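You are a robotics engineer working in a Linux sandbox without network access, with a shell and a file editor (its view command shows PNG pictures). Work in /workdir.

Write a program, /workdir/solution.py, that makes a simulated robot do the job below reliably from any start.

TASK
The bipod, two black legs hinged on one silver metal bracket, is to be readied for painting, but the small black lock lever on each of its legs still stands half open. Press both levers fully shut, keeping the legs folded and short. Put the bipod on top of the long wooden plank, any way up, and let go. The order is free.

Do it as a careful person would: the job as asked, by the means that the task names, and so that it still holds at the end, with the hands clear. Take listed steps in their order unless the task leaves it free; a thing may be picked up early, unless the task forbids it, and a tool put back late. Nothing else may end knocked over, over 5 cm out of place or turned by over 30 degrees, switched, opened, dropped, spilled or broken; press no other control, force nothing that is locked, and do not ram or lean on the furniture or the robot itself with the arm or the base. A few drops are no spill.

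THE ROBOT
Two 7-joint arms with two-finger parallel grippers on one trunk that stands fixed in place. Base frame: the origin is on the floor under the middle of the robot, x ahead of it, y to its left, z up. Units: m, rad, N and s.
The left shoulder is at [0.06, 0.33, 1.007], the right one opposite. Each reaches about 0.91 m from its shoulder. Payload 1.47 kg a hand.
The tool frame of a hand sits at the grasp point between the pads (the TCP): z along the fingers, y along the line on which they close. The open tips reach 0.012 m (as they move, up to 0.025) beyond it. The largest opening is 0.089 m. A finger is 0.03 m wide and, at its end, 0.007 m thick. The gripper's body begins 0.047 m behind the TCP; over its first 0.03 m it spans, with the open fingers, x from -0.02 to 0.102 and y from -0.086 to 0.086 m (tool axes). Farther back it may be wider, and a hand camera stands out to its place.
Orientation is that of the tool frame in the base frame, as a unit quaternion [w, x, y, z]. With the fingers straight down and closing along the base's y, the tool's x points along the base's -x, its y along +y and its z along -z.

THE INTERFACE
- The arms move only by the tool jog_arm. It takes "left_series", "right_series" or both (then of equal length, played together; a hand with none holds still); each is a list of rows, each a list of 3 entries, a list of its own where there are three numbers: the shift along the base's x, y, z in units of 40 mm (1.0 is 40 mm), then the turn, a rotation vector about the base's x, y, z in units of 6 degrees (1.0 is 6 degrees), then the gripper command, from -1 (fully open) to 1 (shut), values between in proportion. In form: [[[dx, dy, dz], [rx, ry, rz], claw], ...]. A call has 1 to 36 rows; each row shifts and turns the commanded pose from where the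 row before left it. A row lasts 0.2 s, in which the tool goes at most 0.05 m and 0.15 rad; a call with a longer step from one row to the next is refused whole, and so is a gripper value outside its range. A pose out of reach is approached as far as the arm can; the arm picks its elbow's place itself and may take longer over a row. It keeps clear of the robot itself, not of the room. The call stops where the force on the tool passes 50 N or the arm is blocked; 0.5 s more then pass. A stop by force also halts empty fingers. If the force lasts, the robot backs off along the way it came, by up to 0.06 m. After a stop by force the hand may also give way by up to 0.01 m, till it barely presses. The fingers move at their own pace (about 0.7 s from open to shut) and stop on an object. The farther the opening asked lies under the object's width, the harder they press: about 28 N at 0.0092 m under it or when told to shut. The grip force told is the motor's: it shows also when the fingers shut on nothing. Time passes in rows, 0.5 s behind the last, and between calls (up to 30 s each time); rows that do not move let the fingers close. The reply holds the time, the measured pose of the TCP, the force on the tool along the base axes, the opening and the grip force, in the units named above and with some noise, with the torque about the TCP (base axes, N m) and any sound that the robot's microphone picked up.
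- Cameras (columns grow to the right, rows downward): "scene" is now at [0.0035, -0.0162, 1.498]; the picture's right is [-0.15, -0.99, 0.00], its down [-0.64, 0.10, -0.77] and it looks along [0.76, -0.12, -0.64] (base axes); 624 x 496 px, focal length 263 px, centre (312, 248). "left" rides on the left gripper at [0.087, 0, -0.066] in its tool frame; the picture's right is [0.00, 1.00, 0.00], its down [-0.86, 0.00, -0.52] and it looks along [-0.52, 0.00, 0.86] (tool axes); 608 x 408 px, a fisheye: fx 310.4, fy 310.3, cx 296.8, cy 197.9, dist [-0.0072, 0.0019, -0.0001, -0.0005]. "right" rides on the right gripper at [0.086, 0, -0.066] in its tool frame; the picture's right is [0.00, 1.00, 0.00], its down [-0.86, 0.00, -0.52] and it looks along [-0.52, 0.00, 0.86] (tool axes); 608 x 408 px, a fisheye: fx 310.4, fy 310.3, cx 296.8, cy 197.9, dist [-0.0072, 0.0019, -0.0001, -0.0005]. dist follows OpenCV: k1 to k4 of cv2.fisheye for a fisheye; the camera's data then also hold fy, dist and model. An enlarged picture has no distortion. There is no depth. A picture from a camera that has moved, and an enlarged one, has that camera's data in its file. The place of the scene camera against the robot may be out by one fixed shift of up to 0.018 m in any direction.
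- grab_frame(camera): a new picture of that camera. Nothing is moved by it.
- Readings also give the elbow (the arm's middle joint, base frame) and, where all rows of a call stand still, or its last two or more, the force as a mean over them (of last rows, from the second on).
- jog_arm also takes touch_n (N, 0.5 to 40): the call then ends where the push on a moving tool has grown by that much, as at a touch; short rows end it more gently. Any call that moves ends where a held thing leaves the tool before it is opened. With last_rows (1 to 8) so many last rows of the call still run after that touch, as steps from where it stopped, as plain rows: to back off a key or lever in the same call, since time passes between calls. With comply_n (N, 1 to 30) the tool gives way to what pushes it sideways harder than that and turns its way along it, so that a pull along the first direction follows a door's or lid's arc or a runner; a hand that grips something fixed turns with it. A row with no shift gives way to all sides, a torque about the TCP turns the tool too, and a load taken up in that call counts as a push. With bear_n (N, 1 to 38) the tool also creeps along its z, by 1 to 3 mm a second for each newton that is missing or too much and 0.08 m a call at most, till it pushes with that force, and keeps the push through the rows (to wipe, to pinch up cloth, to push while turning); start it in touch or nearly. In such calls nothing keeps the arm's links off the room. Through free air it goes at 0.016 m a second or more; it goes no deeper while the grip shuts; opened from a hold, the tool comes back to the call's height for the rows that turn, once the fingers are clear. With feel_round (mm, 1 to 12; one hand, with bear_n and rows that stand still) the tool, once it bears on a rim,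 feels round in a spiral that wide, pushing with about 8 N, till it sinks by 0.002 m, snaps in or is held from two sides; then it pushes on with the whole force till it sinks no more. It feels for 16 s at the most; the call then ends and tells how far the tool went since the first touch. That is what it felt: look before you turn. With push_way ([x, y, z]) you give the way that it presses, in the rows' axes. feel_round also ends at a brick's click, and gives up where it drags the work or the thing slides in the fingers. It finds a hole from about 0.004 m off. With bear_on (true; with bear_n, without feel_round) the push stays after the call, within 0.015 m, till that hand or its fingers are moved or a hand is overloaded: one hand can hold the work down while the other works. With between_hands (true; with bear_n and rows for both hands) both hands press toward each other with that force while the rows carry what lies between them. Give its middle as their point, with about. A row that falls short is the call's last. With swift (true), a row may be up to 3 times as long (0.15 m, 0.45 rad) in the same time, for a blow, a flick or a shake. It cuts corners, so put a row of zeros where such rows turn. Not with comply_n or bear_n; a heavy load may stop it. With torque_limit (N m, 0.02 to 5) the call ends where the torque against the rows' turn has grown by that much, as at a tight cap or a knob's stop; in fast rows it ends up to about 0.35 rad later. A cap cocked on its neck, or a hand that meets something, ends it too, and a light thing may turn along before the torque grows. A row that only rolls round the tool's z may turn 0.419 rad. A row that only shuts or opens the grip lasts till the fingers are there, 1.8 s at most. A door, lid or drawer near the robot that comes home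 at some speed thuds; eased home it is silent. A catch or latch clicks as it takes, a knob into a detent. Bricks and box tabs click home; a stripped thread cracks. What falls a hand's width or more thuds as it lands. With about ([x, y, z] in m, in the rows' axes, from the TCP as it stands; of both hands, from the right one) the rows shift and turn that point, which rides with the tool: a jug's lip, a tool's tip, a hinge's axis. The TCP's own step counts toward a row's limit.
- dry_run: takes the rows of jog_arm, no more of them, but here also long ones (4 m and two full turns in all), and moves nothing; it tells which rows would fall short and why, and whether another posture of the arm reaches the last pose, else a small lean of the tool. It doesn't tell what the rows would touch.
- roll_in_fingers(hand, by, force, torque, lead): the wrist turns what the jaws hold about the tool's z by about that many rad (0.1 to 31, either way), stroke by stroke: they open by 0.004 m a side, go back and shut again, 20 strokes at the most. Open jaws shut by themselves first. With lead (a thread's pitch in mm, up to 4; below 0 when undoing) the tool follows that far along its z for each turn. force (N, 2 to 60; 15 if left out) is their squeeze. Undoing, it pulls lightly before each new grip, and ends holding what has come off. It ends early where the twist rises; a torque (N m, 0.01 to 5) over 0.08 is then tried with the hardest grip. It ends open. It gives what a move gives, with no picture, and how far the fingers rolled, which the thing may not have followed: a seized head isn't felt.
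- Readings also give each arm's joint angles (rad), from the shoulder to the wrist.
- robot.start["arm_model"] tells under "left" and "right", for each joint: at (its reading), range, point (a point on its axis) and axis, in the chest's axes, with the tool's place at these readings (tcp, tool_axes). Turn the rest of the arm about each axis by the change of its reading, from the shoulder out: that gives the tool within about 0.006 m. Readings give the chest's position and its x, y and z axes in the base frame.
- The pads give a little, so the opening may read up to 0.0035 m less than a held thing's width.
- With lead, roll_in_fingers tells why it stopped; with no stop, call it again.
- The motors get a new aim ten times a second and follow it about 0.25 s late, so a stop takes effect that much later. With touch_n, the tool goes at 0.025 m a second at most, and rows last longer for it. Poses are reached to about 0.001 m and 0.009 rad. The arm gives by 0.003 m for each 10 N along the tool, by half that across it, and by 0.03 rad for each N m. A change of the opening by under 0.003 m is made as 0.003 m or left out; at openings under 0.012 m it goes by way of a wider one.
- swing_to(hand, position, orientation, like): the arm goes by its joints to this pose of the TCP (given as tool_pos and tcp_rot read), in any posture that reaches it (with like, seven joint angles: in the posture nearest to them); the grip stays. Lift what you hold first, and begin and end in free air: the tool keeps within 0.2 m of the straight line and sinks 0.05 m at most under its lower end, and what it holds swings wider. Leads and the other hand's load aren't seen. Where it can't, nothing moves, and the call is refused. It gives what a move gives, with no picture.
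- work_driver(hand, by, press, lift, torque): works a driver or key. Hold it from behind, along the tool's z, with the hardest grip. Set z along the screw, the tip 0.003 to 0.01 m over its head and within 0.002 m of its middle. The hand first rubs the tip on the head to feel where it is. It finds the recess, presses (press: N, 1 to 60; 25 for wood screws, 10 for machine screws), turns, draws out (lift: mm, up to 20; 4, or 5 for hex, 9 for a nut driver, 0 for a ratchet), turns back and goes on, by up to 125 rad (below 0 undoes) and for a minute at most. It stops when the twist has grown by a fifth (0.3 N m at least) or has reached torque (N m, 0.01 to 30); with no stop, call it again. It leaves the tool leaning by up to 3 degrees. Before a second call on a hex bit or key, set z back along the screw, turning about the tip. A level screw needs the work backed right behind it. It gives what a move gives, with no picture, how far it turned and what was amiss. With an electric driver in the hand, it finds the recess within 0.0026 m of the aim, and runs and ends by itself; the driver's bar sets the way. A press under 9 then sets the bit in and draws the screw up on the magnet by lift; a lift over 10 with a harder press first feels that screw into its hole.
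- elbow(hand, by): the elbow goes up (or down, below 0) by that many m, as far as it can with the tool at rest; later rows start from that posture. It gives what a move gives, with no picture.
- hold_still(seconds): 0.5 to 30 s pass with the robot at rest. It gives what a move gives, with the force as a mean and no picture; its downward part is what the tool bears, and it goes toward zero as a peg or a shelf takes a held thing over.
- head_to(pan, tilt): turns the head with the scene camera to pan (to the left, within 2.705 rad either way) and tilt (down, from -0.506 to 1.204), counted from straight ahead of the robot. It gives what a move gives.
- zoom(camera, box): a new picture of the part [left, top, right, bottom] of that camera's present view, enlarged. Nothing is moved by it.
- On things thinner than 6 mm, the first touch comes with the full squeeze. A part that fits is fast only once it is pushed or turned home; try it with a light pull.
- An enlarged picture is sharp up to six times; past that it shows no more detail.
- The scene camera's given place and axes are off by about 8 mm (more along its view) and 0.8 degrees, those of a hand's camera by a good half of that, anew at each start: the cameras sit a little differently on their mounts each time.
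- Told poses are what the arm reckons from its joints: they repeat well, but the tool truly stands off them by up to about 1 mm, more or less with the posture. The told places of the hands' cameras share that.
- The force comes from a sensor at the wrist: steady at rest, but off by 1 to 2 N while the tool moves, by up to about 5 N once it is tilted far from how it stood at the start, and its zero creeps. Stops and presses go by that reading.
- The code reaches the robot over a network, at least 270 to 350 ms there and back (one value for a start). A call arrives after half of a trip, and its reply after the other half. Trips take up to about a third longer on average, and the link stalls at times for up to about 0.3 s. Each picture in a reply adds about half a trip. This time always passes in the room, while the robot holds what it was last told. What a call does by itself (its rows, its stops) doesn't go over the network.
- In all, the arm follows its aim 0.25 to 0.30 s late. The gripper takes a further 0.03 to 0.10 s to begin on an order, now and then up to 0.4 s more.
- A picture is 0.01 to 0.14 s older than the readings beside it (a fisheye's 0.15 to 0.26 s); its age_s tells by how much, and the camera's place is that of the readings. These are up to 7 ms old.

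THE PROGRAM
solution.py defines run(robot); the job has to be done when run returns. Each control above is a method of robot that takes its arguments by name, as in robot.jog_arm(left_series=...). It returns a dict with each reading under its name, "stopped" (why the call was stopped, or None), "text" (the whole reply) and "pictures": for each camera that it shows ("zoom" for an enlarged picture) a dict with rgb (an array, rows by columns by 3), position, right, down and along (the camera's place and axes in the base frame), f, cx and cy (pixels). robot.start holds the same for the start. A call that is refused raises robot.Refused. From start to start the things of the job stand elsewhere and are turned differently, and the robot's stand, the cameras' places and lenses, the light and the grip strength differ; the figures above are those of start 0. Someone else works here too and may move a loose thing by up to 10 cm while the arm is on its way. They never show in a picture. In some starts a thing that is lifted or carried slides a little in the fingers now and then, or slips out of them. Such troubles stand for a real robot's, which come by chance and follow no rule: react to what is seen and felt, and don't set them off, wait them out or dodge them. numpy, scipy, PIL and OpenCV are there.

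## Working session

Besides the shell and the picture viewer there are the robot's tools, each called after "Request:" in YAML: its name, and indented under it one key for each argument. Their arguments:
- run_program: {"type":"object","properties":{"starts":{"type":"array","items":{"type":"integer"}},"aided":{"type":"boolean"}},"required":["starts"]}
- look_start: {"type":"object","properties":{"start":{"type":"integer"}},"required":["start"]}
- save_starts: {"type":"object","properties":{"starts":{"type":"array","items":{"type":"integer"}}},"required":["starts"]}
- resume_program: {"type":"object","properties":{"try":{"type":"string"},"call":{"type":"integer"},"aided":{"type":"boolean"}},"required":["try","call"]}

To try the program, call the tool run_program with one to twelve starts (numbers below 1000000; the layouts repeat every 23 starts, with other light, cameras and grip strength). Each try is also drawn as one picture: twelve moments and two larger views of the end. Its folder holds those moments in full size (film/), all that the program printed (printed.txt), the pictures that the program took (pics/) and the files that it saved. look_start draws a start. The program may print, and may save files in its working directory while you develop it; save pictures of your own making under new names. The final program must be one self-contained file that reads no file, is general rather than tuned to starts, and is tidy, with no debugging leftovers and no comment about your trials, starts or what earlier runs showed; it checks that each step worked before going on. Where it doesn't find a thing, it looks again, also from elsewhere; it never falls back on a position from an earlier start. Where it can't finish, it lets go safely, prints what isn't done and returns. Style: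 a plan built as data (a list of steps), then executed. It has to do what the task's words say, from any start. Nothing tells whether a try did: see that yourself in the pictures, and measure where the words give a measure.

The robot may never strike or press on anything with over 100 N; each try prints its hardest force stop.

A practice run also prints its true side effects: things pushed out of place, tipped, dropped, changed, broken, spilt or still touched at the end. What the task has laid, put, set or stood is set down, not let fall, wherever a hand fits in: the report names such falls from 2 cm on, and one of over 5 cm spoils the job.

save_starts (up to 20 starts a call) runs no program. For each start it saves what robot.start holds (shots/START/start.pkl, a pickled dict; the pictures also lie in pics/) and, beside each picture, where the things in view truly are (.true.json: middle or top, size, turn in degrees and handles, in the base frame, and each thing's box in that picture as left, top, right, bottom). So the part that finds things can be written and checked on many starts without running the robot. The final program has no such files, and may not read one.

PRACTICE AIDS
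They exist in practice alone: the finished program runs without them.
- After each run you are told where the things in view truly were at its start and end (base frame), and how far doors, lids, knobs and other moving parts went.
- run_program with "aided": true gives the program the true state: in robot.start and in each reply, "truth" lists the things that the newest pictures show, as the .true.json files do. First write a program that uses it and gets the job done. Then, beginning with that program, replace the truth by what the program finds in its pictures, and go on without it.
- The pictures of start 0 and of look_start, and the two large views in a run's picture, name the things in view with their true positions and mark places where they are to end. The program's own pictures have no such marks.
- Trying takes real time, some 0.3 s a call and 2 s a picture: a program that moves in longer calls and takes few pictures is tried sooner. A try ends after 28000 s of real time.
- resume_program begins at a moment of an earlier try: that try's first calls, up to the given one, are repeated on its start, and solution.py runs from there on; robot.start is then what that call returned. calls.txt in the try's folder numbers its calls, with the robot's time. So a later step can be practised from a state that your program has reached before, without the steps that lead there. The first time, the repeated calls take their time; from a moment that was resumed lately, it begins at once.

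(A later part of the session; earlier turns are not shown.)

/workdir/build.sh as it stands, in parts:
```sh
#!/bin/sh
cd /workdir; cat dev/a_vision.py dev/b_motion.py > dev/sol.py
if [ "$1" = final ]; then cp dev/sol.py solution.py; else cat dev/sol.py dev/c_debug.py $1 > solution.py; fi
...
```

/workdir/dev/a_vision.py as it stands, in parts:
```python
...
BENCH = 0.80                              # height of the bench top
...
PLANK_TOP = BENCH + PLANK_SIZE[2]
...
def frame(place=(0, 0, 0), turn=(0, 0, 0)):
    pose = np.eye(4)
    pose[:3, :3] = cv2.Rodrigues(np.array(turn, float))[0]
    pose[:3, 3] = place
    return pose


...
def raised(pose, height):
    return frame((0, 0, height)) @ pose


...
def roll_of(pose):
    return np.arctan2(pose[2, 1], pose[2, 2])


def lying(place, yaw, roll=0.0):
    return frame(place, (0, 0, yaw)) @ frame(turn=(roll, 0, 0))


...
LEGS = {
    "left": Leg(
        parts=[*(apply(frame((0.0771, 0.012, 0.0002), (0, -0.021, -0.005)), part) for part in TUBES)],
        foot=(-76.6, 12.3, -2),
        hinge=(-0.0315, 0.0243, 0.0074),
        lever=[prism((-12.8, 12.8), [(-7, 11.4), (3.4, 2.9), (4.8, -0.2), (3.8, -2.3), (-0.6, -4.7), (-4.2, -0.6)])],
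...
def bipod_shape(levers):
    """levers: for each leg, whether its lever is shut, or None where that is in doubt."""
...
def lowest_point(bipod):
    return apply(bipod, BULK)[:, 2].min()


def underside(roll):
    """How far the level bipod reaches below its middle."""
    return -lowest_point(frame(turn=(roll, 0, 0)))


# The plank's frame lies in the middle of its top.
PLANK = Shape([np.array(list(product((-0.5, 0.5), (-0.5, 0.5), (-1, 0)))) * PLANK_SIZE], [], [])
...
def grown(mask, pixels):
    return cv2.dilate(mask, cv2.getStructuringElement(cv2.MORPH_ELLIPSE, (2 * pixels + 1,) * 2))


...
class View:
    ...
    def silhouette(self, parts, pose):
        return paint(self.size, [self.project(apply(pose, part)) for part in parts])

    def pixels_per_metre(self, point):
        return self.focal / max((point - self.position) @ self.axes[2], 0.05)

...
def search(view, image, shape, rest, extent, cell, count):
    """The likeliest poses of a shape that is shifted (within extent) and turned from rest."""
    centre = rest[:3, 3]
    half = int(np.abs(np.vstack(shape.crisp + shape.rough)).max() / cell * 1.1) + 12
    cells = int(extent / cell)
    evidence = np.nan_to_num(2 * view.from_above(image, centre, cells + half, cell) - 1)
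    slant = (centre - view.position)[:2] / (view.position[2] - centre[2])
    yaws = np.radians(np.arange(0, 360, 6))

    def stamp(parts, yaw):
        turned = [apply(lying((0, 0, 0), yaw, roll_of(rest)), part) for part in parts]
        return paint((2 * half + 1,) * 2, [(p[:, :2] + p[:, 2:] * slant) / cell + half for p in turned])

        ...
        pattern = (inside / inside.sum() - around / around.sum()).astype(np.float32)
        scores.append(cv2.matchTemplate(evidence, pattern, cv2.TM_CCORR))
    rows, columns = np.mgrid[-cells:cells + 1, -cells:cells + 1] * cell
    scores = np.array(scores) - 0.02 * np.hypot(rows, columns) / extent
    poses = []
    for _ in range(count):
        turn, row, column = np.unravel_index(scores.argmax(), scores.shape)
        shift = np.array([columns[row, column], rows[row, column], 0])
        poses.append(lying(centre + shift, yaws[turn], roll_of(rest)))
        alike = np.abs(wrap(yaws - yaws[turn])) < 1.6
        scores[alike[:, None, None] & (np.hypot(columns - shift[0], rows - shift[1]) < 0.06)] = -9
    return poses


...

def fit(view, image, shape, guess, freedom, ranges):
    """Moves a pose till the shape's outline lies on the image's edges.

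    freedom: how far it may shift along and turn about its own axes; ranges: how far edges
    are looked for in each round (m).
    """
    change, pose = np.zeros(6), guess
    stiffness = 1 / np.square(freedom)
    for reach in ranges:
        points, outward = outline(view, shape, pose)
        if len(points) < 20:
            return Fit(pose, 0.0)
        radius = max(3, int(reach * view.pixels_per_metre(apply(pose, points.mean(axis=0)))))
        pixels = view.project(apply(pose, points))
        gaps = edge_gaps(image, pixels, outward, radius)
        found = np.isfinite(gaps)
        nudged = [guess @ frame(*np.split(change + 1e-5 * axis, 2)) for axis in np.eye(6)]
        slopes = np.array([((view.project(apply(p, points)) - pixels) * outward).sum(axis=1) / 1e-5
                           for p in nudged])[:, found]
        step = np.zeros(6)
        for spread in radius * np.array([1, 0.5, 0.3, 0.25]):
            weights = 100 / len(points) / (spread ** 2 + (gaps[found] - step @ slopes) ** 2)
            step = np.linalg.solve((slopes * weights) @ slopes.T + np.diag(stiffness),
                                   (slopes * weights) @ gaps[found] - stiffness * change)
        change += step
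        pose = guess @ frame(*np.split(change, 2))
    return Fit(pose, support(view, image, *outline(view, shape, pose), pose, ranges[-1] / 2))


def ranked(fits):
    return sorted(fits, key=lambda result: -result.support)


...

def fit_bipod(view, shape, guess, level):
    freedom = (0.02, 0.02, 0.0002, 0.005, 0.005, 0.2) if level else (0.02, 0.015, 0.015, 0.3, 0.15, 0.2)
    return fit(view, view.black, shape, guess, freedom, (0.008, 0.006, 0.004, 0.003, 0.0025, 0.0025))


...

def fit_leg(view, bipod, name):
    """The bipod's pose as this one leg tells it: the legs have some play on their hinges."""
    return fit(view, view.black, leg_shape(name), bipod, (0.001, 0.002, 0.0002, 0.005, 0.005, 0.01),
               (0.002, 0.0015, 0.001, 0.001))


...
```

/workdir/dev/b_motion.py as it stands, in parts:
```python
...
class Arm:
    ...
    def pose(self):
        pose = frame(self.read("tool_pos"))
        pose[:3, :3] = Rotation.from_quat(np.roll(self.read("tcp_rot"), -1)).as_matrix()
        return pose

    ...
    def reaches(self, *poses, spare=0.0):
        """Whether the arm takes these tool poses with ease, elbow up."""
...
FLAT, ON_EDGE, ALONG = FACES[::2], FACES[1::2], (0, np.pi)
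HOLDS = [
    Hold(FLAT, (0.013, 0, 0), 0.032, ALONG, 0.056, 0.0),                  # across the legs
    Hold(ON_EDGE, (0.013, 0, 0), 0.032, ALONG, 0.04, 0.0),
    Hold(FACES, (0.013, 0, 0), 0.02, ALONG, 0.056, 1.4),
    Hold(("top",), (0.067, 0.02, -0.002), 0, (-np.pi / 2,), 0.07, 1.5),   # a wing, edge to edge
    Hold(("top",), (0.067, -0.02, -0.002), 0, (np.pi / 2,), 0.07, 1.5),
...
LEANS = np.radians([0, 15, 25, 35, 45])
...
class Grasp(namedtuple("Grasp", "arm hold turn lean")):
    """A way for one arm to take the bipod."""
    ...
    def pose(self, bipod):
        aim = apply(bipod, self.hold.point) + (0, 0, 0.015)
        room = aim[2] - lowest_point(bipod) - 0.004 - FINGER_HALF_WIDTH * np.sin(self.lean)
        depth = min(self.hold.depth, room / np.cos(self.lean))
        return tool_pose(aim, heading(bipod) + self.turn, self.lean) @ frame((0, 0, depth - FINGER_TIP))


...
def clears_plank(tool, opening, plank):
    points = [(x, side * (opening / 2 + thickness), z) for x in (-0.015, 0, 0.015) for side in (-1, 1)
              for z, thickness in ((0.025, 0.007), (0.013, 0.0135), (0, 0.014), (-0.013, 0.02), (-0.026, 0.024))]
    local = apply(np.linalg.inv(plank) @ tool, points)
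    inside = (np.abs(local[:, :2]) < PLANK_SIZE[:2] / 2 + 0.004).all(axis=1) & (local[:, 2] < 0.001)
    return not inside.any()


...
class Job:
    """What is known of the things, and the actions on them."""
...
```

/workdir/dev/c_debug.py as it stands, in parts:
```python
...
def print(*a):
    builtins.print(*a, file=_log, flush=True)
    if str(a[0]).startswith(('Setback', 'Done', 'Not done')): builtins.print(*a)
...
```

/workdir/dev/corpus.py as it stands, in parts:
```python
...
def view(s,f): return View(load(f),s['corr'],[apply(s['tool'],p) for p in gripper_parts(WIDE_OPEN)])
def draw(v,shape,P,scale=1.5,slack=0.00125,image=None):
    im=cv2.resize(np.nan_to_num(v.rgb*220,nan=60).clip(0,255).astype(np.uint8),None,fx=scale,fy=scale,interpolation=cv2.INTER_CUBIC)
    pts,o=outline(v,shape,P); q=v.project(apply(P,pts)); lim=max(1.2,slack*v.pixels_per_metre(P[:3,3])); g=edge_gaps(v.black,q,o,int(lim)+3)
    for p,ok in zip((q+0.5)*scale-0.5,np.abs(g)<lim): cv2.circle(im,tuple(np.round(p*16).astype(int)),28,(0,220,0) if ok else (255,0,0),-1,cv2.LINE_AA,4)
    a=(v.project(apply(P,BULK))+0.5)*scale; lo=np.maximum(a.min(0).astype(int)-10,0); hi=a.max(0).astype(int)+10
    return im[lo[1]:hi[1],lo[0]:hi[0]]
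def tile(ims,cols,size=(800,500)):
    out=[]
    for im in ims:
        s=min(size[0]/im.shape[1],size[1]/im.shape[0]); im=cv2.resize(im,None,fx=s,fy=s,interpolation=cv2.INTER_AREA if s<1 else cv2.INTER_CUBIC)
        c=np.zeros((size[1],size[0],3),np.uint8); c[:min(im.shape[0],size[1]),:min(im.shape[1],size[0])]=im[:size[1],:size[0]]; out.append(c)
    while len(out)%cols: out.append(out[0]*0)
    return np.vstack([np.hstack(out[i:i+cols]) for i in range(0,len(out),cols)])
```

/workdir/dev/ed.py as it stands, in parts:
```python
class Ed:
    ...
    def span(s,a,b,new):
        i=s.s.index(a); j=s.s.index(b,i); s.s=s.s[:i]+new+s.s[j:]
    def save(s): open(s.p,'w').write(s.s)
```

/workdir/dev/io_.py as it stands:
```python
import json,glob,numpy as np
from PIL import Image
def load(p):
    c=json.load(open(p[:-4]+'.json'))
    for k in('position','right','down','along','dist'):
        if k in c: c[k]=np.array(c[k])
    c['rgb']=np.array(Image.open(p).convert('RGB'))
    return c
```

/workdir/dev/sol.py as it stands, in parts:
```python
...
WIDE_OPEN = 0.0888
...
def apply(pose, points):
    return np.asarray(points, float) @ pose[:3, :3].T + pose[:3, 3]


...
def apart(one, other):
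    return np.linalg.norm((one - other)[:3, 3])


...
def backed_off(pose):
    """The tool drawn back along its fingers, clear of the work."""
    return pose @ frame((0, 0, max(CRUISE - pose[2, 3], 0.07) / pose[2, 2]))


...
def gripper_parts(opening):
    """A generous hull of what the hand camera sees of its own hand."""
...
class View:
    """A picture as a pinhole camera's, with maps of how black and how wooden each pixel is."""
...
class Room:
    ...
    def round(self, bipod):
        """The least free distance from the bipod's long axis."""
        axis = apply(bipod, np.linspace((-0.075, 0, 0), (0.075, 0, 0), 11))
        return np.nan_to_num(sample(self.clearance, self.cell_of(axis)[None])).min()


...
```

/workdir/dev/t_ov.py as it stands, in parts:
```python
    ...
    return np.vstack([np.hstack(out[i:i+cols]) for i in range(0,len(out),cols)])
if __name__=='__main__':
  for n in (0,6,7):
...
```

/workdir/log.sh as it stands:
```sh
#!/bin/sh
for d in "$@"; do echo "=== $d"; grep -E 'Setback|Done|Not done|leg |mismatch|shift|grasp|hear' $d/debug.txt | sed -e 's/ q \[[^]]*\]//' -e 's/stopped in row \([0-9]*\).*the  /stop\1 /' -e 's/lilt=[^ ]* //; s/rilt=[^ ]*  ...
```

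Request:
run_program:
  starts: [4,29]
  aided: true

```text
start 4: the program ran to its end; ended at 267 s after 158 calls; force stops 0; side effects: none; picture: runs/010_start4/film.png
truly, at the start (base frame, m): left leg lock lever middle [0.826, 0.358, 0.825], turned to 45.0 degrees (shut 0.0, open 80.0); right leg lock lever middle [0.83, 0.399, 0.833], turned to 45.0 degrees (shut 0.0, open 80.0); bipod middle [0.722, 0.381, 0.82], turned -179.0 degrees; length of timber middle [0.674, -0.015, 0.819], turned -179.0 degrees; spare rubber foot middle [0.735, 0.525, 0.808], turned -50.0 degrees; spare rubber foot middle [0.75, 0.485, 0.808], turned -90.0 degrees; right bipod leg middle [0.792, 0.394, 0.817], turned to -0.1 degrees (shut 0.0, open 90.0); left bipod leg middle [0.788, 0.369, 0.814], turned to -0.1 degrees (shut 0.0, open 90.0); marker pen middle [0.73, 0.67, 0.809], turned -78.0 degrees
truly, at the end (base frame, m): left leg lock lever middle [0.624, 0.041, 0.864], turned to 41.4 degrees (shut 0.0, open 80.0); right leg lock lever middle [0.695, 0.016, 0.856], turned to 35.7 degrees (shut 0.0, open 80.0); bipod middle [0.685, 0.121, 0.829], turned 61.0 degrees; length of timber middle [0.674, -0.015, 0.819], turned -179.0 degrees; left bipod leg middle [0.641, 0.072, 0.843], turned to -2.6 degrees (shut 0.0, open 90.0); left inner leg tube middle [0.637, 0.065, 0.844], slid to -0.0 (shut 0.0, open 0.085); right inner leg tube middle [0.682, 0.043, 0.842], slid to -0.0 (shut 0.0, open 0.085); right bipod leg middle [0.683, 0.052, 0.84], turned to 25.2 degrees (shut 0.0, open 90.0); right swivel foot middle [0.679, -0.028, 0.864], turned to -8.5 degrees (shut -32.0, open 32.0); left swivel foot middle [0.598, 0.003, 0.856], turned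 to -25.9 degrees (shut -32.0, open 32.0); silver pivot screw middle [0.677, 0.132, 0.835], turned to 1620.0 degrees (shut 0.0, open 1720.0); silver screw point middle [0.686, 0.126, 0.827], slid to 0.0063 (shut 0.0, open 0.007); gold screw point middle [0.686, 0.119, 0.822], slid to -0.0 (shut 0.0, open 0.007); lock-on button middle [0.875, -0.192, 0.852], slid to -0.0 (shut 0.0, open 0.003); direction switch middle [0.903, -0.2, 0.836], slid to 0.0 (shut 0.0, open 0.008); drill trigger middle [0.885, -0.215, 0.832], slid to -0.0 (shut 0.0, open 0.009)
truly, parts that move: left leg lock lever turns from 0 (shut) to 80 (open) degrees: 45 at the start, 41.4 to 45 on the way, 41.4 at the end; right leg lock lever turns from 0 (shut) to 80 (open) degrees: 45 at the start, 35.7 to 45 on the way, 35.7 at the end; right bipod leg turns from 0 (shut) to 90 (open) degrees: -0.1 at the start, -3 to 25.2 on the way, 25.2 at the end; left bipod leg turns from 0 (shut) to 90 (open) degrees: -0.1 at the start, -3 to -0.1 on the way, -2.6 at the end; gold pivot screw turns from 0 (shut) to 1720 (open) degrees: -0 at the start, -0 to -0 on the way, 0 at the end; silver pivot screw turns from 0 (shut) to 1720 (open) degrees: 1620 at the start, 1620 to 1620 on the way, 1620 at the end; left inner leg tube slides from 0 (shut) to 85 (open) mm: -0 at the start, -0 to 1.5 on the way, -0 at the end; lock-on button slides from 0 (shut) to 3 (open) mm: -0 at the start, -0 to -0 on the way, -0 at the end
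Setback edge (0.05, 0, 0) Setback('the left arm was stopped in row 7 (left hand): the held thing left the tool; the commanded pose is now the measured one')
Setback roll 70 Setback('the left arm was stopped in row 14 (left hand): the held thing left the tool; the commanded pose is now the measured one')
Setback edge (0.052, 0.3, 0) Setback('the left arm was stopped in row 5 (left hand): the held thing left the tool; the commanded pose is now the measured one')
Setback roll -70 Setback('the left arm was stopped in row 4 (left hand): the held thing left the tool; the commanded pose is now the measured one')
Setback roll 45 Setback('the left arm was stopped in row 4 (left hand): the held thing left the tool; the commanded pose is now the measured one')
Setback roll -50 Setback('the left arm was stopped in row 4 (left hand): the held thing left the tool; the commanded pose is now the measured one')

start 29: the program ran to its end; ended at 85 s after 62 calls; force stops 0; side effects: none; picture: runs/010_start29/film.png
truly, at the start (base frame, m): left leg lock lever middle [0.757, 0.14, 0.825], turned to 45.0 degrees (shut 0.0, open 80.0); right leg lock lever middle [0.789, 0.115, 0.833], turned to 45.0 degrees (shut 0.0, open 80.0); bipod middle [0.832, 0.216, 0.82], turned 58.0 degrees; length of timber middle [0.654, -0.008, 0.819], turned -20.0 degrees; left swivel foot middle [0.742, 0.096, 0.813], turned to -7.7 degrees (shut -32.0, open 32.0)
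truly, at the end (base frame, m): left leg lock lever middle [0.71, 0.043, 0.854], turned to 45.0 degrees (shut 0.0, open 80.0); right leg lock lever middle [0.72, 0.054, 0.817], turned to 45.0 degrees (shut 0.0, open 80.0); bipod middle [0.613, 0.079, 0.83], turned 160.0 degrees; length of timber middle [0.654, -0.008, 0.819], turned -20.0 degrees; left inner leg tube middle [0.68, 0.045, 0.841], slid to 0.0001 (shut 0.0, open 0.085); left bipod leg middle [0.672, 0.048, 0.841], turned to -0.4 degrees (shut 0.0, open 90.0); left swivel foot middle [0.749, 0.018, 0.842], turned to -11.6 degrees (shut -32.0, open 32.0); right inner leg tube middle [0.686, 0.049, 0.816], slid to 0.0 (shut 0.0, open 0.085); right bipod leg middle [0.678, 0.053, 0.817], turned to -2.0 degrees (shut 0.0, open 90.0); right ball joint middle [0.752, 0.023, 0.815], turned to 1.3 degrees (shut -30.0, open 30.0); right swivel foot middle [0.755, 0.02, 0.815], turned to 25.9 degrees (shut -32.0, open 32.0); silver pivot screw middle [0.606, 0.073, 0.841], turned to 1620.0 degrees (shut 0.0, open 1720.0); gold screw point middle [0.613, 0.077, 0.823], slid to 0.0 (shut 0.0, open 0.007); spare rubber foot middle [0.8, 0.435, 0.808], turned -90.0 degrees; spare rubber foot middle [0.785, 0.475, 0.808], turned -50.0 degrees; backing block middle [1.06, 0.3, 0.811], turned -90.0 degrees
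truly, parts that move: left leg lock lever turns from 0 (shut) to 80 (open) degrees: 45 at the start, 45 to 45 on the way, 45 at the end; right leg lock lever turns from 0 (shut) to 80 (open) degrees: 45 at the start, 45 to 45 on the way, 45 at the end; left swivel foot turns from -32 (shut) to 32 (open) degrees: -7.7 at the start, -11.6 to -7.4 on the way, -11.6 at the end; vice screw bar turns from 0 (shut) to 200 (open) degrees: 0 at the start, 0 to 0 on the way, 0 at the end; right swivel foot turns from -32 (shut) to 32 (open) degrees: 26.5 at the start, 25.9 to 26.6 on the way, 25.9 at the end; right inner leg tube slides from 0 (shut) to 85 (open) mm: -0 at the start, -0 to 0.1 on the way, 0 at the end; left inner leg tube slides from 0 (shut) to 85 (open) mm: -0 at the start, -0 to 0.1 on the way, 0.1 at the end; right bipod leg turns from 0 (shut) to 90 (open) degrees: -0.1 at the start, -2 to -0.1 on the way, -2 at the end
Setback edge (0.075, 1.5707963267948966, 0) StopIteration()
Setback roll 70 StopIteration()
Setback roll 60 StopIteration()
Setback edge (0.052, 0.3, 0) StopIteration()
Setback roll -70 StopIteration()
Setback roll -60 StopIteration()
Setback roll 45 StopIteration()
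Setback edge (0.06, 1.0, 0) StopIteration()
Setback roll -50 StopIteration()
```

```bash
cd /workdir && grep -E 'record|grasp|Setback|left the tool' runs/010_start4/debug.txt | sed -e 's/lilt=[^ ]* //; s/rilt=[^ ]* //; s/ q \[.*//; s/Setback(.*//' | cut -c1-125 | uniq -f2
```

```text
  grasp left 0 180 15 height 0.8380000000000001
  record 1 (0.795 0.382 0.815 yaw -179 roll -0 pitch 0) lowest 0.800 lbl=-0.1 llll=45.0 rbl=-0.1 rlll=45.0
    t43 l 20 rows -> (0.737 0.258 0.880 yaw 1 lean 15) w 0.0000 F [0.1, 0.9, -0.2]
Setback edge (0.05, 0, 0) 
  record 2 (0.756 0.301 0.815 yaw 178 roll -2 pitch 0) lowest 0.799 lbl=-0.5 llll=45.0 rbl=-0.4 rlll=45.0
  grasp left 0 180 0 height 0.8380000000000001
  record 3 (0.756 0.301 0.815 yaw 178 roll -2 pitch 0) lowest 0.799 lbl=-0.5 llll=45.0 rbl=-0.4 rlll=45.0
  record 4 (0.664 0.067 0.840 yaw 109 roll 10 pitch -12) lowest 0.803 lbl=-2.5 llll=45.0 rbl=-3.0 rlll=45.0
  grasp left 0 180 0 height 0.8380000000000001
  record 6 (0.664 0.067 0.840 yaw 109 roll 10 pitch -12) lowest 0.803 lbl=-2.5 llll=45.0 rbl=-3.0 rlll=45.0
    t92 l 14 rows -> (0.608 0.271 0.913 yaw -0 lean 0) w 0.0000 F [-0.1, 0.6, -0.1]
Setback roll 70 
  record 7 (0.628 0.254 0.819 yaw 170 roll 15 pitch 3) lowest 0.798 lbl=-3.0 llll=45.0 rbl=6.2 rlll=45.0
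  grasp left 0 180 0 height 0.8380000000000001
  record 8 (0.628 0.254 0.819 yaw 170 roll 15 pitch 3) lowest 0.798 lbl=-3.0 llll=45.0 rbl=6.2 rlll=45.0
  record 9 (0.620 0.319 0.823 yaw -162 roll -178 pitch 3) lowest 0.800 lbl=-1.5 llll=44.1 rbl=-3.0 rlll=44.3
  grasp left 0 180 0 height 0.8380000000000001
  record 11 (0.620 0.319 0.823 yaw -163 roll -178 pitch 3) lowest 0.800 lbl=-1.5 llll=44.1 rbl=-3.0 rilt=0.0
    t139 l 16 rows -> (0.624 0.230 0.880 yaw 18 lean 0) w 0.0000 F [-0.1, 0.2, -0.4]
Setback edge (0.052, 0.3, 0) 
  record 12 (0.630 0.251 0.823 yaw -149 roll -179 pitch 4) lowest 0.800 lbl=-1.7 llll=42.7 rbl=-3.0 rlll=38.7
  grasp left 0 180 0 height 0.8380000000000001
  record 13 (0.630 0.251 0.823 yaw -149 roll -179 pitch 4) lowest 0.800 lbl=-1.7 llll=42.7 rbl=-3.0 rlll=38.7
    t157 l 4 rows -> (0.619 0.244 0.880 yaw 31 lean 0) w 0.0000 F [-0.2, 0.2, -0.4]
Setback roll -70 
  record 14 (0.630 0.242 0.823 yaw -146 roll -179 pitch 4) lowest 0.800 lbl=-2.0 llll=41.4 rbl=-3.0 rlll=36.0
  grasp left 0 180 0 height 0.8380000000000001
  record 15 (0.630 0.242 0.823 yaw -146 roll -179 pitch 4) lowest 0.800 lbl=-2.0 llll=41.4 rbl=-3.0 rlll=36.0
  record 16 (0.615 0.183 0.815 yaw 166 roll 3 pitch 2) lowest 0.798 lbl=-2.9 llll=41.4 rbl=-3.0 rlll=35.8
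  grasp left 0 180 0 height 0.8380000000000001
  record 18 (0.615 0.183 0.815 yaw 166 roll 3 pitch 2) lowest 0.798 lbl=-2.9 llll=41.4 rbl=-3.0 rlll=35.8
    t205 l 4 rows -> (0.602 0.186 0.877 yaw -14 lean -0) w 0.0000 F [-0.3, 0.7, -0.4]
Setback roll 45 
  record 19 (0.614 0.174 0.814 yaw 168 roll -1 pitch 1) lowest 0.798 lbl=-2.7 llll=41.4 rbl=-3.0 rlll=35.8
  grasp left 0 180 0 height 0.8380000000000001
  record 20 (0.614 0.174 0.814 yaw 168 roll -1 pitch 1) lowest 0.798 lbl=-2.7 llll=41.4 rbl=-3.0 rlll=35.8
  record 21 (0.665 0.057 0.841 yaw 71 roll 0 pitch -14) lowest 0.804 lbl=-2.7 llll=41.4 rbl=-3.0 rlll=35.7
  grasp left 0 0 0 height 0.8380000000000001
  record 23 (0.665 0.057 0.841 yaw 71 roll 0 pitch -14) lowest 0.804 lbl=-2.7 llll=41.4 rbl=-3.0 rlll=35.7
    t254 l 4 rows -> (0.670 0.069 0.890 yaw 71 lean 0) w 0.0224 F [0.0, 0.0, -1.0]
Setback roll -50 
  record 24 (0.663 0.056 0.842 yaw 73 roll 15 pitch -13) lowest 0.802 lbl=-2.6 llll=41.4 rbl=25.2 rlll=35.7
```

View /workdir/runs/010_start4/film.png

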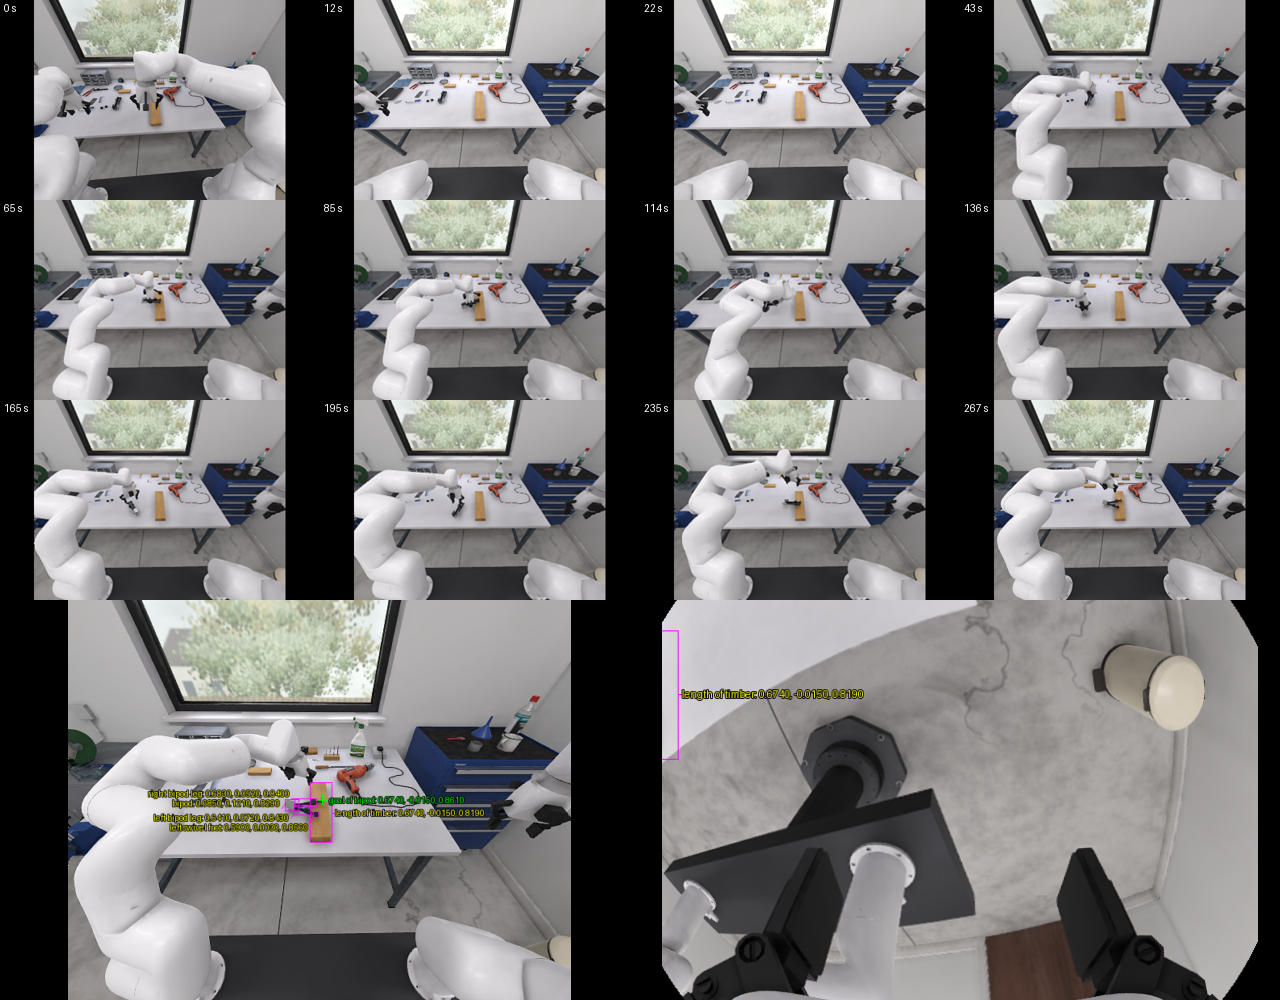

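```bash
cd /workdir && grep -E -B3 'left the tool; the  |left the tool;.*$' runs/010_start4/debug.txt | grep -v Setback | sed -e 's/ q \[[^]]*\]//; s/stopped in row \([0-9]*\).*/LEFT row \1/' | cut -c1-125; echo; grep -h -A1 -E ' 1 rows .* w 0.03' runs/00[678]_*/debug.txt runs/00[67]_*/printed.txt | grep -c 'rows'
```

```text
    t38 l 25 rows -> (0.781 0.381 0.833 yaw 1 lean 15) w 0.0559 F [0.2, 0.6, -0.2]  
    t40 l 1 rows -> (0.781 0.382 0.833 yaw 1 lean 15) w 0.0372 F [-0.2, 0.5, 1.9]  
    t41 l 4 rows -> (0.781 0.382 0.879 yaw 1 lean 15) w 0.0369 F [0.3, 0.5, -1.3]  
    t43 l 20 rows -> (0.737 0.258 0.880 yaw 1 lean 15) w 0.0000 F [0.1, 0.9, -0.2] LEFT row 7
--
    t85 l 21 rows -> (0.660 0.080 0.845 yaw -70 lean 0) w 0.0555 F [-0.3, 0.8, -0.2]  
    t87 l 1 rows -> (0.660 0.080 0.845 yaw -70 lean 0) w 0.0369 F [-0.2, 0.9, -0.2]  
    t89 l 4 rows -> (0.659 0.079 0.890 yaw -70 lean 0) w 0.0369 F [-0.2, 0.4, -1.4]  
    t92 l 14 rows -> (0.608 0.271 0.913 yaw -0 lean 0) w 0.0000 F [-0.1, 0.6, -0.1] LEFT row 14
--
    t134 l 24 rows -> (0.608 0.315 0.831 yaw 17 lean -0) w 0.0559 F [-0.3, 0.2, -0.3]  
    t136 l 1 rows -> (0.608 0.315 0.832 yaw 17 lean -0) w 0.0372 F [-0.4, 0.3, 0.1]  
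    t137 l 4 rows -> (0.608 0.315 0.880 yaw 17 lean 0) w 0.0372 F [-0.3, 0.4, -1.4]  
    t139 l 16 rows -> (0.624 0.230 0.880 yaw 18 lean 0) w 0.0000 F [-0.1, 0.2, -0.4] LEFT row 5
--
    t148 l 2 rows -> (0.619 0.244 0.924 yaw 31 lean -0) w 0.0559 F [-0.2, 0.5, -0.4]  
    t154 l 24 rows -> (0.619 0.244 0.832 yaw 31 lean -0) w 0.0559 F [0.1, 0.6, -0.4]  
    t155 l 1 rows -> (0.619 0.245 0.832 yaw 31 lean -0) w 0.0372 F [-0.1, 0.7, -0.2]  
    t157 l 4 rows -> (0.619 0.244 0.880 yaw 31 lean 0) w 0.0000 F [-0.2, 0.2, -0.4] LEFT row 4
--
    t195 l 2 rows -> (0.602 0.186 0.925 yaw -14 lean 0) w 0.0559 F [-0.3, 0.5, -0.5]  
    t201 l 25 rows -> (0.603 0.185 0.827 yaw -14 lean 0) w 0.0559 F [-0.5, 0.6, -0.4]  
    t203 l 1 rows -> (0.603 0.185 0.828 yaw -14 lean 0) w 0.0372 F [-0.5, 0.5, -0.3]  
    t205 l 4 rows -> (0.602 0.186 0.877 yaw -14 lean -0) w 0.0000 F [-0.3, 0.7, -0.4] LEFT row 4
--
    t245 l 2 rows -> (0.669 0.068 0.924 yaw 70 lean -0) w 0.0559 F [-0.1, 0.3, -0.5]  
    t250 l 20 rows -> (0.669 0.068 0.847 yaw 70 lean 0) w 0.0559 F [-0.4, 0.2, -0.4]  
    t252 l 1 rows -> (0.669 0.068 0.847 yaw 70 lean 0) w 0.0369 F [-0.4, 0.2, -0.4]  
    t254 l 4 rows -> (0.670 0.069 0.890 yaw 71 lean 0) w 0.0224 F [0.0, 0.0, -1.0] LEFT row 4

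24
```

```bash
cd /workdir && python3 - <<'E'
import sys,pickle; sys.path.insert(0,'dev'); from sol import *
s=pickle.load(open('runs/010_start29/sight03.pkl','rb'))
class R: start=pickle.load(open('shots/6/start.pkl','rb'))
j=Job(R); B,P=s['pose'],s['plank']
print(B.round(3), apply(np.linalg.inv(P),B[:3,3]))
for arm in j.arms:
  for t in ALONG:
    for l in LEANS[:3]:
        g=Grasp(arm,HOLDS[-1],t,l); p=g.pose(B); print(arm.side,t,l,arm.reaches(p,backed_off(p)),clears_plank(p,0.055,P),apply(p,(0,0,0.025)).round(4))
E
```

```text
[[-0.93  -0.067  0.362  0.679]
 [ 0.368 -0.177  0.913  0.048]
 [ 0.003  0.982  0.189  0.828]
 [ 0.     0.     0.     1.   ]] [-0.00547824 -0.05841446 -0.00964535]
left 0 0.0 False True [0.7109 0.0384 0.8428]
left 0 0.2617993877991494 False True [0.7106 0.0385 0.8429]
left 0 0.4363323129985824 False False [0.7105 0.0386 0.8429]
left 3.141592653589793 0.0 False True [0.7109 0.0384 0.8428]
left 3.141592653589793 0.2617993877991494 True False [0.7111 0.0383 0.8429]
left 3.141592653589793 0.4363323129985824 True False [0.7113 0.0383 0.8429]
right 0 0.0 False True [0.7109 0.0384 0.8428]
right 0 0.2617993877991494 False True [0.7106 0.0385 0.8429]
right 0 0.4363323129985824 False False [0.7105 0.0386 0.8429]
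right 3.141592653589793 0.0 False True [0.7109 0.0384 0.8428]
right 3.141592653589793 0.2617993877991494 False False [0.7111 0.0383 0.8429]
right 3.141592653589793 0.4363323129985824 True False [0.7113 0.0383 0.8429]
```

```bash
cd /workdir && python3 - <<'E'
import sys; sys.path.insert(0,'dev'); from ed import Ed
e=Ed('dev/a_vision.py')
e.rep('''def fit(view, image, shape, guess, freedom, ranges):''','''def fit(view, image, shape, guess, freedom, ranges, settle=np.array):''')
e.rep('''    are looked for in each round (m).
    """
    change, pose = np.zeros(6), guess
''','''    are looked for in each round (m); settle: makes a possible pose of any pose.
    """
    def changed(change):
        return settle(guess @ frame(change[:3], change[3:]))

    change = np.zeros(6)
    pose = changed(change)
''')
e.rep("nudged = [guess @ frame(*np.split(change + 1e-5 * axis, 2)) for axis in np.eye(6)]","nudged = [changed(change + 1e-5 * axis) for axis in np.eye(6)]")
e.rep("pose = guess @ frame(*np.split(change, 2))","pose = changed(change)")
e.rep('''        turned = [apply(lying((0, 0, 0), yaw, roll_of(rest)), part) for part in parts]
''','''        turned = [apply(frame(turn=(0, 0, yaw)) @ attitude, part) for part in parts]
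''')
e.rep('''    centre = rest[:3, 3]
''','''    centre = rest[:3, 3]
    attitude = frame(-centre) @ rest
''')
e.rep("poses.append(lying(centre + shift, yaws[turn], roll_of(rest)))","poses.append(frame(centre + shift, (0, 0, yaws[turn])) @ attitude)")
e.span('def underside','# The plank\'s frame','''def resting(bipod, ground):
    return raised(bipod, ground - lowest_point(bipod))


# The ways it may lie: on the bracket's base; or else upside down, on a wing, or propped on the plank's edge.
UPRIGHT = [resting(np.eye(4), ground) for ground in (BENCH, PLANK_TOP)]
TUMBLED = [*(resting(frame(turn=(0, -0.05, 0)) @ frame(turn=(roll, 0, 0)), ground)
             for roll in (np.pi, 1.6, -1.6) for ground in (BENCH, PLANK_TOP)),
           *(resting(frame(turn=(0, pitch, 0)) @ frame(turn=(roll, 0, 0)), BENCH)
             for roll in (0, np.pi) for pitch in (-0.23, 0.23))]

''')
e.span('def fit_bipod','def fit_leg','''def contrast(view, shape, pose):
    """How much blacker the picture is inside the shape than round it."""
    scale = view.pixels_per_metre(pose[:3, 3]) / 1000
    crisp, rough, blank = (view.silhouette(parts, pose) for parts in shape)
    whole = crisp | rough | blank
    inside = (crisp > blank) | (rough > 0)
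    around = grown(whole, round(8 * scale)) > grown(whole, round(1.5 * scale))
    black = view.black > 0.62
    return black[inside].sum() / max(inside.sum(), 1) - black[around].sum() / max(around.sum(), 1)


def fit_bipod(view, shape, guess, level):
    ground = min((BENCH, PLANK_TOP), key=lambda height: abs(height - lowest_point(guess)))
    freedom = (0.02, 0.02, 0.0002, 0.0005, 0.0005, 0.2) if level else (0.02, 0.015, 0.015, 0.2, 0.15, 0.15)
    return fit(view, view.black, shape, guess, freedom, (0.008, 0.006, 0.004, 0.003, 0.004), partial(resting, ground=ground))


def spot_bipod(view, shape, near, rests):
    """Rough fits of the bipod, lying in any of these ways."""
    guesses = [guess for rest in rests
               for guess in search(view, view.black, shape, frame((*near[:2], 0)) @ rest, 0.14, 0.0025, 3)]
    return ranked(fit_bipod(view, shape, guess, rests is UPRIGHT) for guess in guesses)


''')
e.save()
E
cat > dev/mkset.py <<'E'
from corpus import *
from multiprocessing import Pool
cv2.setNumThreads(1)
def one(s):
    out=f"/workdir/cache/set_{s['tag'].replace(':','_')}.pkl"
    if os.path.exists(out): return
    w=view(s,s['wide']); z=view(s,s['zooms'][0]); near=z.position+z.axes[2]*(0.83-z.position[2])/z.axes[2][2]
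    r=spot_bipod(w,bipod_shape(dict.fromkeys(LEGS)),near,UPRIGHT)
    lv=[dict(left=a,right=b) for a,b in((False,False),(True,False),(True,True))]
    f,l=max(((fit_bipod(z,bipod_shape(l),g.pose,True),l) for g in r[:3] for l in lv),key=lambda t:t[0].support+contrast(z,bipod_shape(t[1]),t[0].pose))
    pickle.dump(dict(wide=load(s['wide']),zoom=load(s['zooms'][0]),tool=s['tool'],corr=s['corr'],pose=f.pose,levers=l),open(out,'wb'))
if __name__=='__main__':
    runs=[r for r in sorted(os.listdir('/workdir/runs')) if r[:3] in sys.argv[1:]]
    with Pool() as p:
        S=sum(p.map(sightings,runs),[]); p.map(one,S)
    print(len(S))
E
nproc; time python3 dev/mkset.py 006 007 008
python3 - <<'E'
import pickle,glob
for r,ks in (('009_start4',(2,3)),('009_start29',(2,3)),('010_start4',range(2,25))):
    for k in ks:
        s=pickle.load(open(f'/workdir/runs/{r}/sight{k:02d}.pkl','rb')); s['levers']=dict(left=False,right=False)
        pickle.dump(s,open(f'/workdir/cache/set_T{r[1:3]}s{r[9:]}_{k:02d}.pkl','wb'))
E
```

```text
2
95
real	0m17.959s
user	0m34.187s
sys	0m0.921s
```

```bash
cd /workdir && cat > dev/evalset.py <<'E'
from corpus import *
from multiprocessing import Pool
cv2.setNumThreads(1)
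def views(s): return [View(s[k],s['corr'],[apply(s['tool'],p) for p in gripper_parts(WIDE_OPEN)]) for k in ('wide','zoom')]
def ang(P,Q): return np.degrees(Rotation.from_matrix(P[:3,:3].T@Q[:3,:3]).magnitude())
def one(f):
    s=pickle.load(open(f,'rb')); w,z=views(s); sh=bipod_shape(s['levers']); P=s['pose']; out=[]
    for rests in (UPRIGHT,TUMBLED):
        for i,g in enumerate(spot_bipod(w,sh,P[:3,3]+(0.02,0.02,0),rests)):
            r=fit_bipod(z,sh,g.pose,rests is UPRIGHT)
            out.append((rests is UPRIGHT,i,g.support,contrast(w,sh,g.pose),r.support,contrast(z,sh,r.pose),apart(r.pose,P)*1000,ang(r.pose,P),r.pose))
    return f.split('set_')[1][:-4],P,out
if __name__=='__main__':
    with Pool() as p: R=p.map(one,sorted(glob.glob('/workdir/cache/set_*.pkl')))
    pickle.dump(R,open('/workdir/cache/eval.pkl','wb'))
E
cat > dev/show.py <<'E'
from corpus import *
R=pickle.load(open('/workdir/cache/eval.pkl','rb'))
sc=lambda c:c[4]*c[5]
fmt=lambda c:'%s%2d s%.2f c%.2f =%.2f (%3.0fmm %3.0fdeg)'%('U' if c[0] else 'T',c[1],c[4],c[5],sc(c),c[6],c[7]) if c else '-'
up=[]
for tag,P,cs in R:
    good=[c for c in cs if c[6]<8 and c[7]<20]; bad=[c for c in cs if not(c[6]<8 and c[7]<20)]
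    gU=max([c for c in good if c[0]],key=sc,default=None); gT=max([c for c in good if not c[0]],key=sc,default=None)
    bU=max([c for c in bad if c[0]],key=sc,default=None); bT=max([c for c in bad if not c[0]],key=sc,default=None)
    if tag[0]=='T': print('%-10s r%4.0f p%3.0f'%(tag,np.degrees(roll_of(P)),np.degrees(np.arcsin(P[2,0]))),'|',fmt(gU),'|',fmt(gT),'| bad',fmt(bU),'|',fmt(bT))
    else: up.append((gU[4],gU[5],sc(gU),bU[4],bU[5],sc(bU),bT[4],bT[5],sc(bT),sc(gU)-sc(bT)))
np.set_printoptions(precision=2,suppress=True,linewidth=150); print('upright set: good s c sc | badU | badT | margin'); print(np.percentile(up,[0,5,50,95,100],axis=0))
E
time python3 dev/evalset.py; python3 dev/show.py
```

```text
T09s29_02  r  78 p -0 | - | - | bad U 4 s0.35 c0.44 =0.15 ( 38mm 178deg) | T 3 s0.81 c0.86 =0.70 ( 29mm  26deg)
T09s29_03  r  78 p -0 | - | - | bad U 1 s0.49 c0.49 =0.24 ( 14mm  78deg) | T 3 s0.80 c0.86 =0.68 ( 25mm  23deg)
T09s4_02   r  94 p  0 | - | T 0 s1.00 c0.77 =0.77 (  1mm   2deg) | bad U 0 s0.46 c0.45 =0.20 ( 29mm  94deg) | T 1 s0.86 c0.72 =0.62 ( 47mm  11deg)
T09s4_03   r  94 p  0 | - | T 0 s1.00 c0.78 =0.78 (  2mm   2deg) | bad U 0 s0.49 c0.44 =0.22 ( 28mm  94deg) | T 1 s0.69 c0.62 =0.42 ( 67mm 179deg)
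T10s4_02   r  -2 p  0 | U 0 s0.99 c0.87 =0.86 (  1mm   2deg) | T 0 s1.00 c0.87 =0.87 (  5mm   5deg) | bad U 2 s0.60 c0.70 =0.42 ( 39mm   2deg) | T 2 s0.86 c0.75 =0.64 ( 13mm 170deg)
T10s4_03   r  -2 p  0 | U 0 s0.86 c0.85 =0.73 (  0mm   2deg) | T 0 s0.89 c0.84 =0.75 (  3mm   3deg) | bad U 1 s0.78 c0.62 =0.48 ( 24mm 179deg) | T 2 s0.79 c0.60 =0.47 ( 35mm 180deg)
T10s4_04   r  10 p-12 | - | T 0 s0.97 c0.72 =0.70 (  6mm   2deg) | bad U 0 s0.88 c0.69 =0.61 ( 14mm  16deg) | T 1 s0.91 c0.70 =0.63 ( 10mm  25deg)
T10s4_05   r  10 p-12 | - | T 0 s0.99 c0.81 =0.80 (  5mm   2deg) | bad U 0 s0.88 c0.76 =0.67 ( 14mm  16deg) | T 1 s0.86 c0.75 =0.65 (  9mm  25deg)
T10s4_06   r  10 p-12 | - | T 0 s0.98 c0.83 =0.81 (  4mm   3deg) | bad U 0 s0.75 c0.72 =0.54 ( 13mm  16deg) | T 7 s0.75 c0.68 =0.51 (  8mm 165deg)
T10s4_07   r  15 p  3 | U 1 s0.54 c0.66 =0.36 (  4mm  16deg) | - | bad U 0 s0.56 c0.66 =0.37 ( 34mm  16deg) | T 1 s0.73 c0.65 =0.48 ( 41mm 165deg)
T10s4_08   r  15 p  3 | U 1 s0.50 c0.62 =0.31 (  4mm  16deg) | - | bad U 0 s0.59 c0.51 =0.30 ( 34mm 176deg) | T 2 s0.71 c0.64 =0.45 ( 64mm 141deg)
T10s4_09   r-178 p  3 | - | T 1 s0.93 c0.81 =0.76 (  3mm   2deg) | bad U 0 s0.68 c0.75 =0.51 ( 11mm 178deg) | T26 s0.66 c0.74 =0.49 ( 11mm 179deg)
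T10s4_10   r-178 p  3 | - | T 6 s0.96 c0.81 =0.77 (  2mm   4deg) | bad U 0 s0.83 c0.76 =0.63 (  9mm 178deg) | T 5 s0.82 c0.75 =0.62 (  8mm 180deg)
T10s4_11   r-178 p  3 | - | T12 s0.90 c0.76 =0.69 (  3mm   2deg) | bad U 1 s0.70 c0.71 =0.50 (  8mm 178deg) | T 9 s0.73 c0.72 =0.53 (  6mm 175deg)
T10s4_12   r-179 p  4 | - | T26 s0.94 c0.71 =0.67 (  4mm   6deg) | bad U 0 s0.71 c0.67 =0.47 ( 10mm 179deg) | T 3 s0.69 c0.52 =0.36 ( 61mm  65deg)
T10s4_13   r-179 p  4 | - | T 1 s0.85 c0.77 =0.65 (  2mm   1deg) | bad U 1 s0.65 c0.70 =0.46 (  8mm 179deg) | T 9 s0.69 c0.73 =0.50 (  5mm 176deg)
T10s4_14   r-179 p  4 | - | T 3 s0.92 c0.77 =0.71 (  2mm   2deg) | bad U 0 s0.80 c0.73 =0.58 (  9mm 179deg) | T 0 s0.92 c0.50 =0.46 ( 42mm 158deg)
T10s4_15   r-179 p  4 | - | T21 s0.83 c0.75 =0.62 (  2mm   1deg) | bad U 1 s0.63 c0.69 =0.43 (  8mm 179deg) | T 4 s0.71 c0.71 =0.50 (  7mm 175deg)
T10s4_16   r   3 p  2 | U 0 s1.00 c0.81 =0.81 (  1mm   4deg) | T 0 s0.98 c0.79 =0.77 (  2mm   2deg) | bad U 2 s0.71 c0.56 =0.40 ( 21mm 180deg) | T 3 s0.65 c0.58 =0.38 ( 68mm 180deg)
T10s4_17   r   3 p  2 | U 0 s0.92 c0.80 =0.74 (  1mm   4deg) | T 0 s0.90 c0.79 =0.71 (  6mm   6deg) | bad U 3 s0.81 c0.57 =0.46 ( 34mm 180deg) | T 2 s0.76 c0.71 =0.54 ( 12mm 173deg)
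T10s4_18   r   3 p  2 | U 0 s0.89 c0.68 =0.60 (  1mm   4deg) | T11 s0.78 c0.67 =0.52 (  6mm   6deg) | bad U 1 s0.70 c0.57 =0.40 ( 14mm 180deg) | T 0 s0.88 c0.59 =0.52 ( 48mm 158deg)
T10s4_19   r  -1 p  1 | U 0 s0.90 c0.80 =0.72 (  1mm   2deg) | T 1 s0.90 c0.79 =0.71 (  4mm   2deg) | bad U 1 s0.77 c0.58 =0.45 ( 28mm 180deg) | T 3 s0.83 c0.76 =0.63 ( 14mm 158deg)
T10s4_20   r  -1 p  1 | U 0 s0.87 c0.72 =0.63 (  1mm   2deg) | T11 s0.82 c0.71 =0.59 (  4mm   3deg) | bad U 1 s0.76 c0.59 =0.45 ( 29mm 179deg) | T 0 s0.86 c0.61 =0.53 ( 41mm 160deg)
T10s4_21   r   0 p-14 | - | T 0 s0.94 c0.82 =0.77 (  6mm   1deg) | bad U 0 s0.87 c0.78 =0.68 ( 12mm  15deg) | T 5 s0.81 c0.75 =0.61 (  7mm 147deg)
T10s4_22   r   0 p-14 | - | T 0 s0.95 c0.83 =0.79 (  4mm   1deg) | bad U 0 s0.81 c0.80 =0.65 ( 13mm  15deg) | T 6 s0.76 c0.73 =0.56 ( 10mm  28deg)
T10s4_23   r   0 p-14 | - | T 0 s0.97 c0.83 =0.80 (  4mm   2deg) | bad U 0 s0.77 c0.77 =0.59 ( 12mm  14deg) | T 4 s0.78 c0.78 =0.61 (  8mm  33deg)
T10s4_24   r  15 p-13 | - | - | bad U 0 s0.40 c0.39 =0.16 ( 35mm  23deg) | T 0 s0.89 c0.81 =0.72 ( 22mm  89deg)
upright set: good s c sc | badU | badT | margin
[[0.78 0.78 0.61 0.44 0.48 0.27 0.61 0.55 0.42 0.  ]
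 [0.83 0.81 0.71 0.48 0.52 0.28 0.7  0.63 0.5  0.04]
 [0.92 0.88 0.81 0.59 0.61 0.36 0.83 0.76 0.61 0.2 ]
 [0.99 0.94 0.91 0.72 0.75 0.49 0.92 0.84 0.74 0.31]
 [1.   0.95 0.94 0.79 0.84 0.6  0.94 0.87 0.78 0.39]]
real	2m27.684s
user	4m38.300s
sys	0m1.210s
```

```bash
cd /workdir && python3 - <<'E'
import sys; sys.path.insert(0,'dev'); from evalset import *
R={t:(P,cs) for t,P,cs in pickle.load(open('cache/eval.pkl','rb'))}
ims=[]
for tag in ('T09s29_02','T09s29_03'):
    s=pickle.load(open(f'cache/set_{tag}.pkl','rb')); w,z=views(s); sh=bipod_shape(s['levers']); P,cs=R[tag]
    for c in sorted(cs,key=lambda c:-c[4]*c[5])[:5]: print(tag,c[0],c[1],'%.2f %.2f %.0fmm %.0fdeg low %.3f'%(c[4],c[5],c[6],c[7],lowest_point(c[8])),apply(np.linalg.inv(s['plank']),c[8][:3,3]).round(3))
    b=max(cs,key=lambda c:c[4]*c[5]); f=fit_bipod(z,sh,P,False); print('from truth %.2f %.2f'%(f.support,contrast(z,sh,f.pose)),apart(f.pose,P),ang(f.pose,P))
    ims+=[draw(z,sh,P,2,0.002),draw(z,sh,b[8],2,0.002)]
Image.fromarray(tile(ims,4,(330,700))).save('pics/a.png')
E
```

```text
T09s29_02 False 3 0.81 0.86 29mm 26deg low 0.800 [-0.013 -0.056  0.019]
T09s29_02 False 1 0.92 0.70 29mm 175deg low 0.800 [-0.034 -0.053 -0.006]
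T09s29_02 False 2 0.73 0.83 48mm 9deg low 0.838 [-0.008 -0.057  0.038]
T09s29_02 False 9 0.75 0.63 24mm 164deg low 0.800 [-0.009 -0.061  0.014]
T09s29_02 False 7 0.60 0.77 87mm 155deg low 0.838 [-0.063 -0.054  0.056]
from truth 0.79 0.87 0.020755513217291608 21.006570481956526
T09s29_03 False 3 0.80 0.86 25mm 23deg low 0.800 [-0.011 -0.057  0.015]
T09s29_03 False 9 0.59 0.75 38mm 178deg low 0.800 [-0.044 -0.055 -0.006]
T09s29_03 False 2 0.80 0.54 39mm 176deg low 0.838 [-0.011 -0.057  0.029]
T09s29_03 False 5 0.61 0.70 68mm 26deg low 0.838 [-0.004 -0.058  0.059]
T09s29_03 False 4 0.67 0.63 87mm 170deg low 0.838 [-0.078 -0.054  0.039]
from truth 0.81 0.86 0.02336574925401312 21.990879507937514
```

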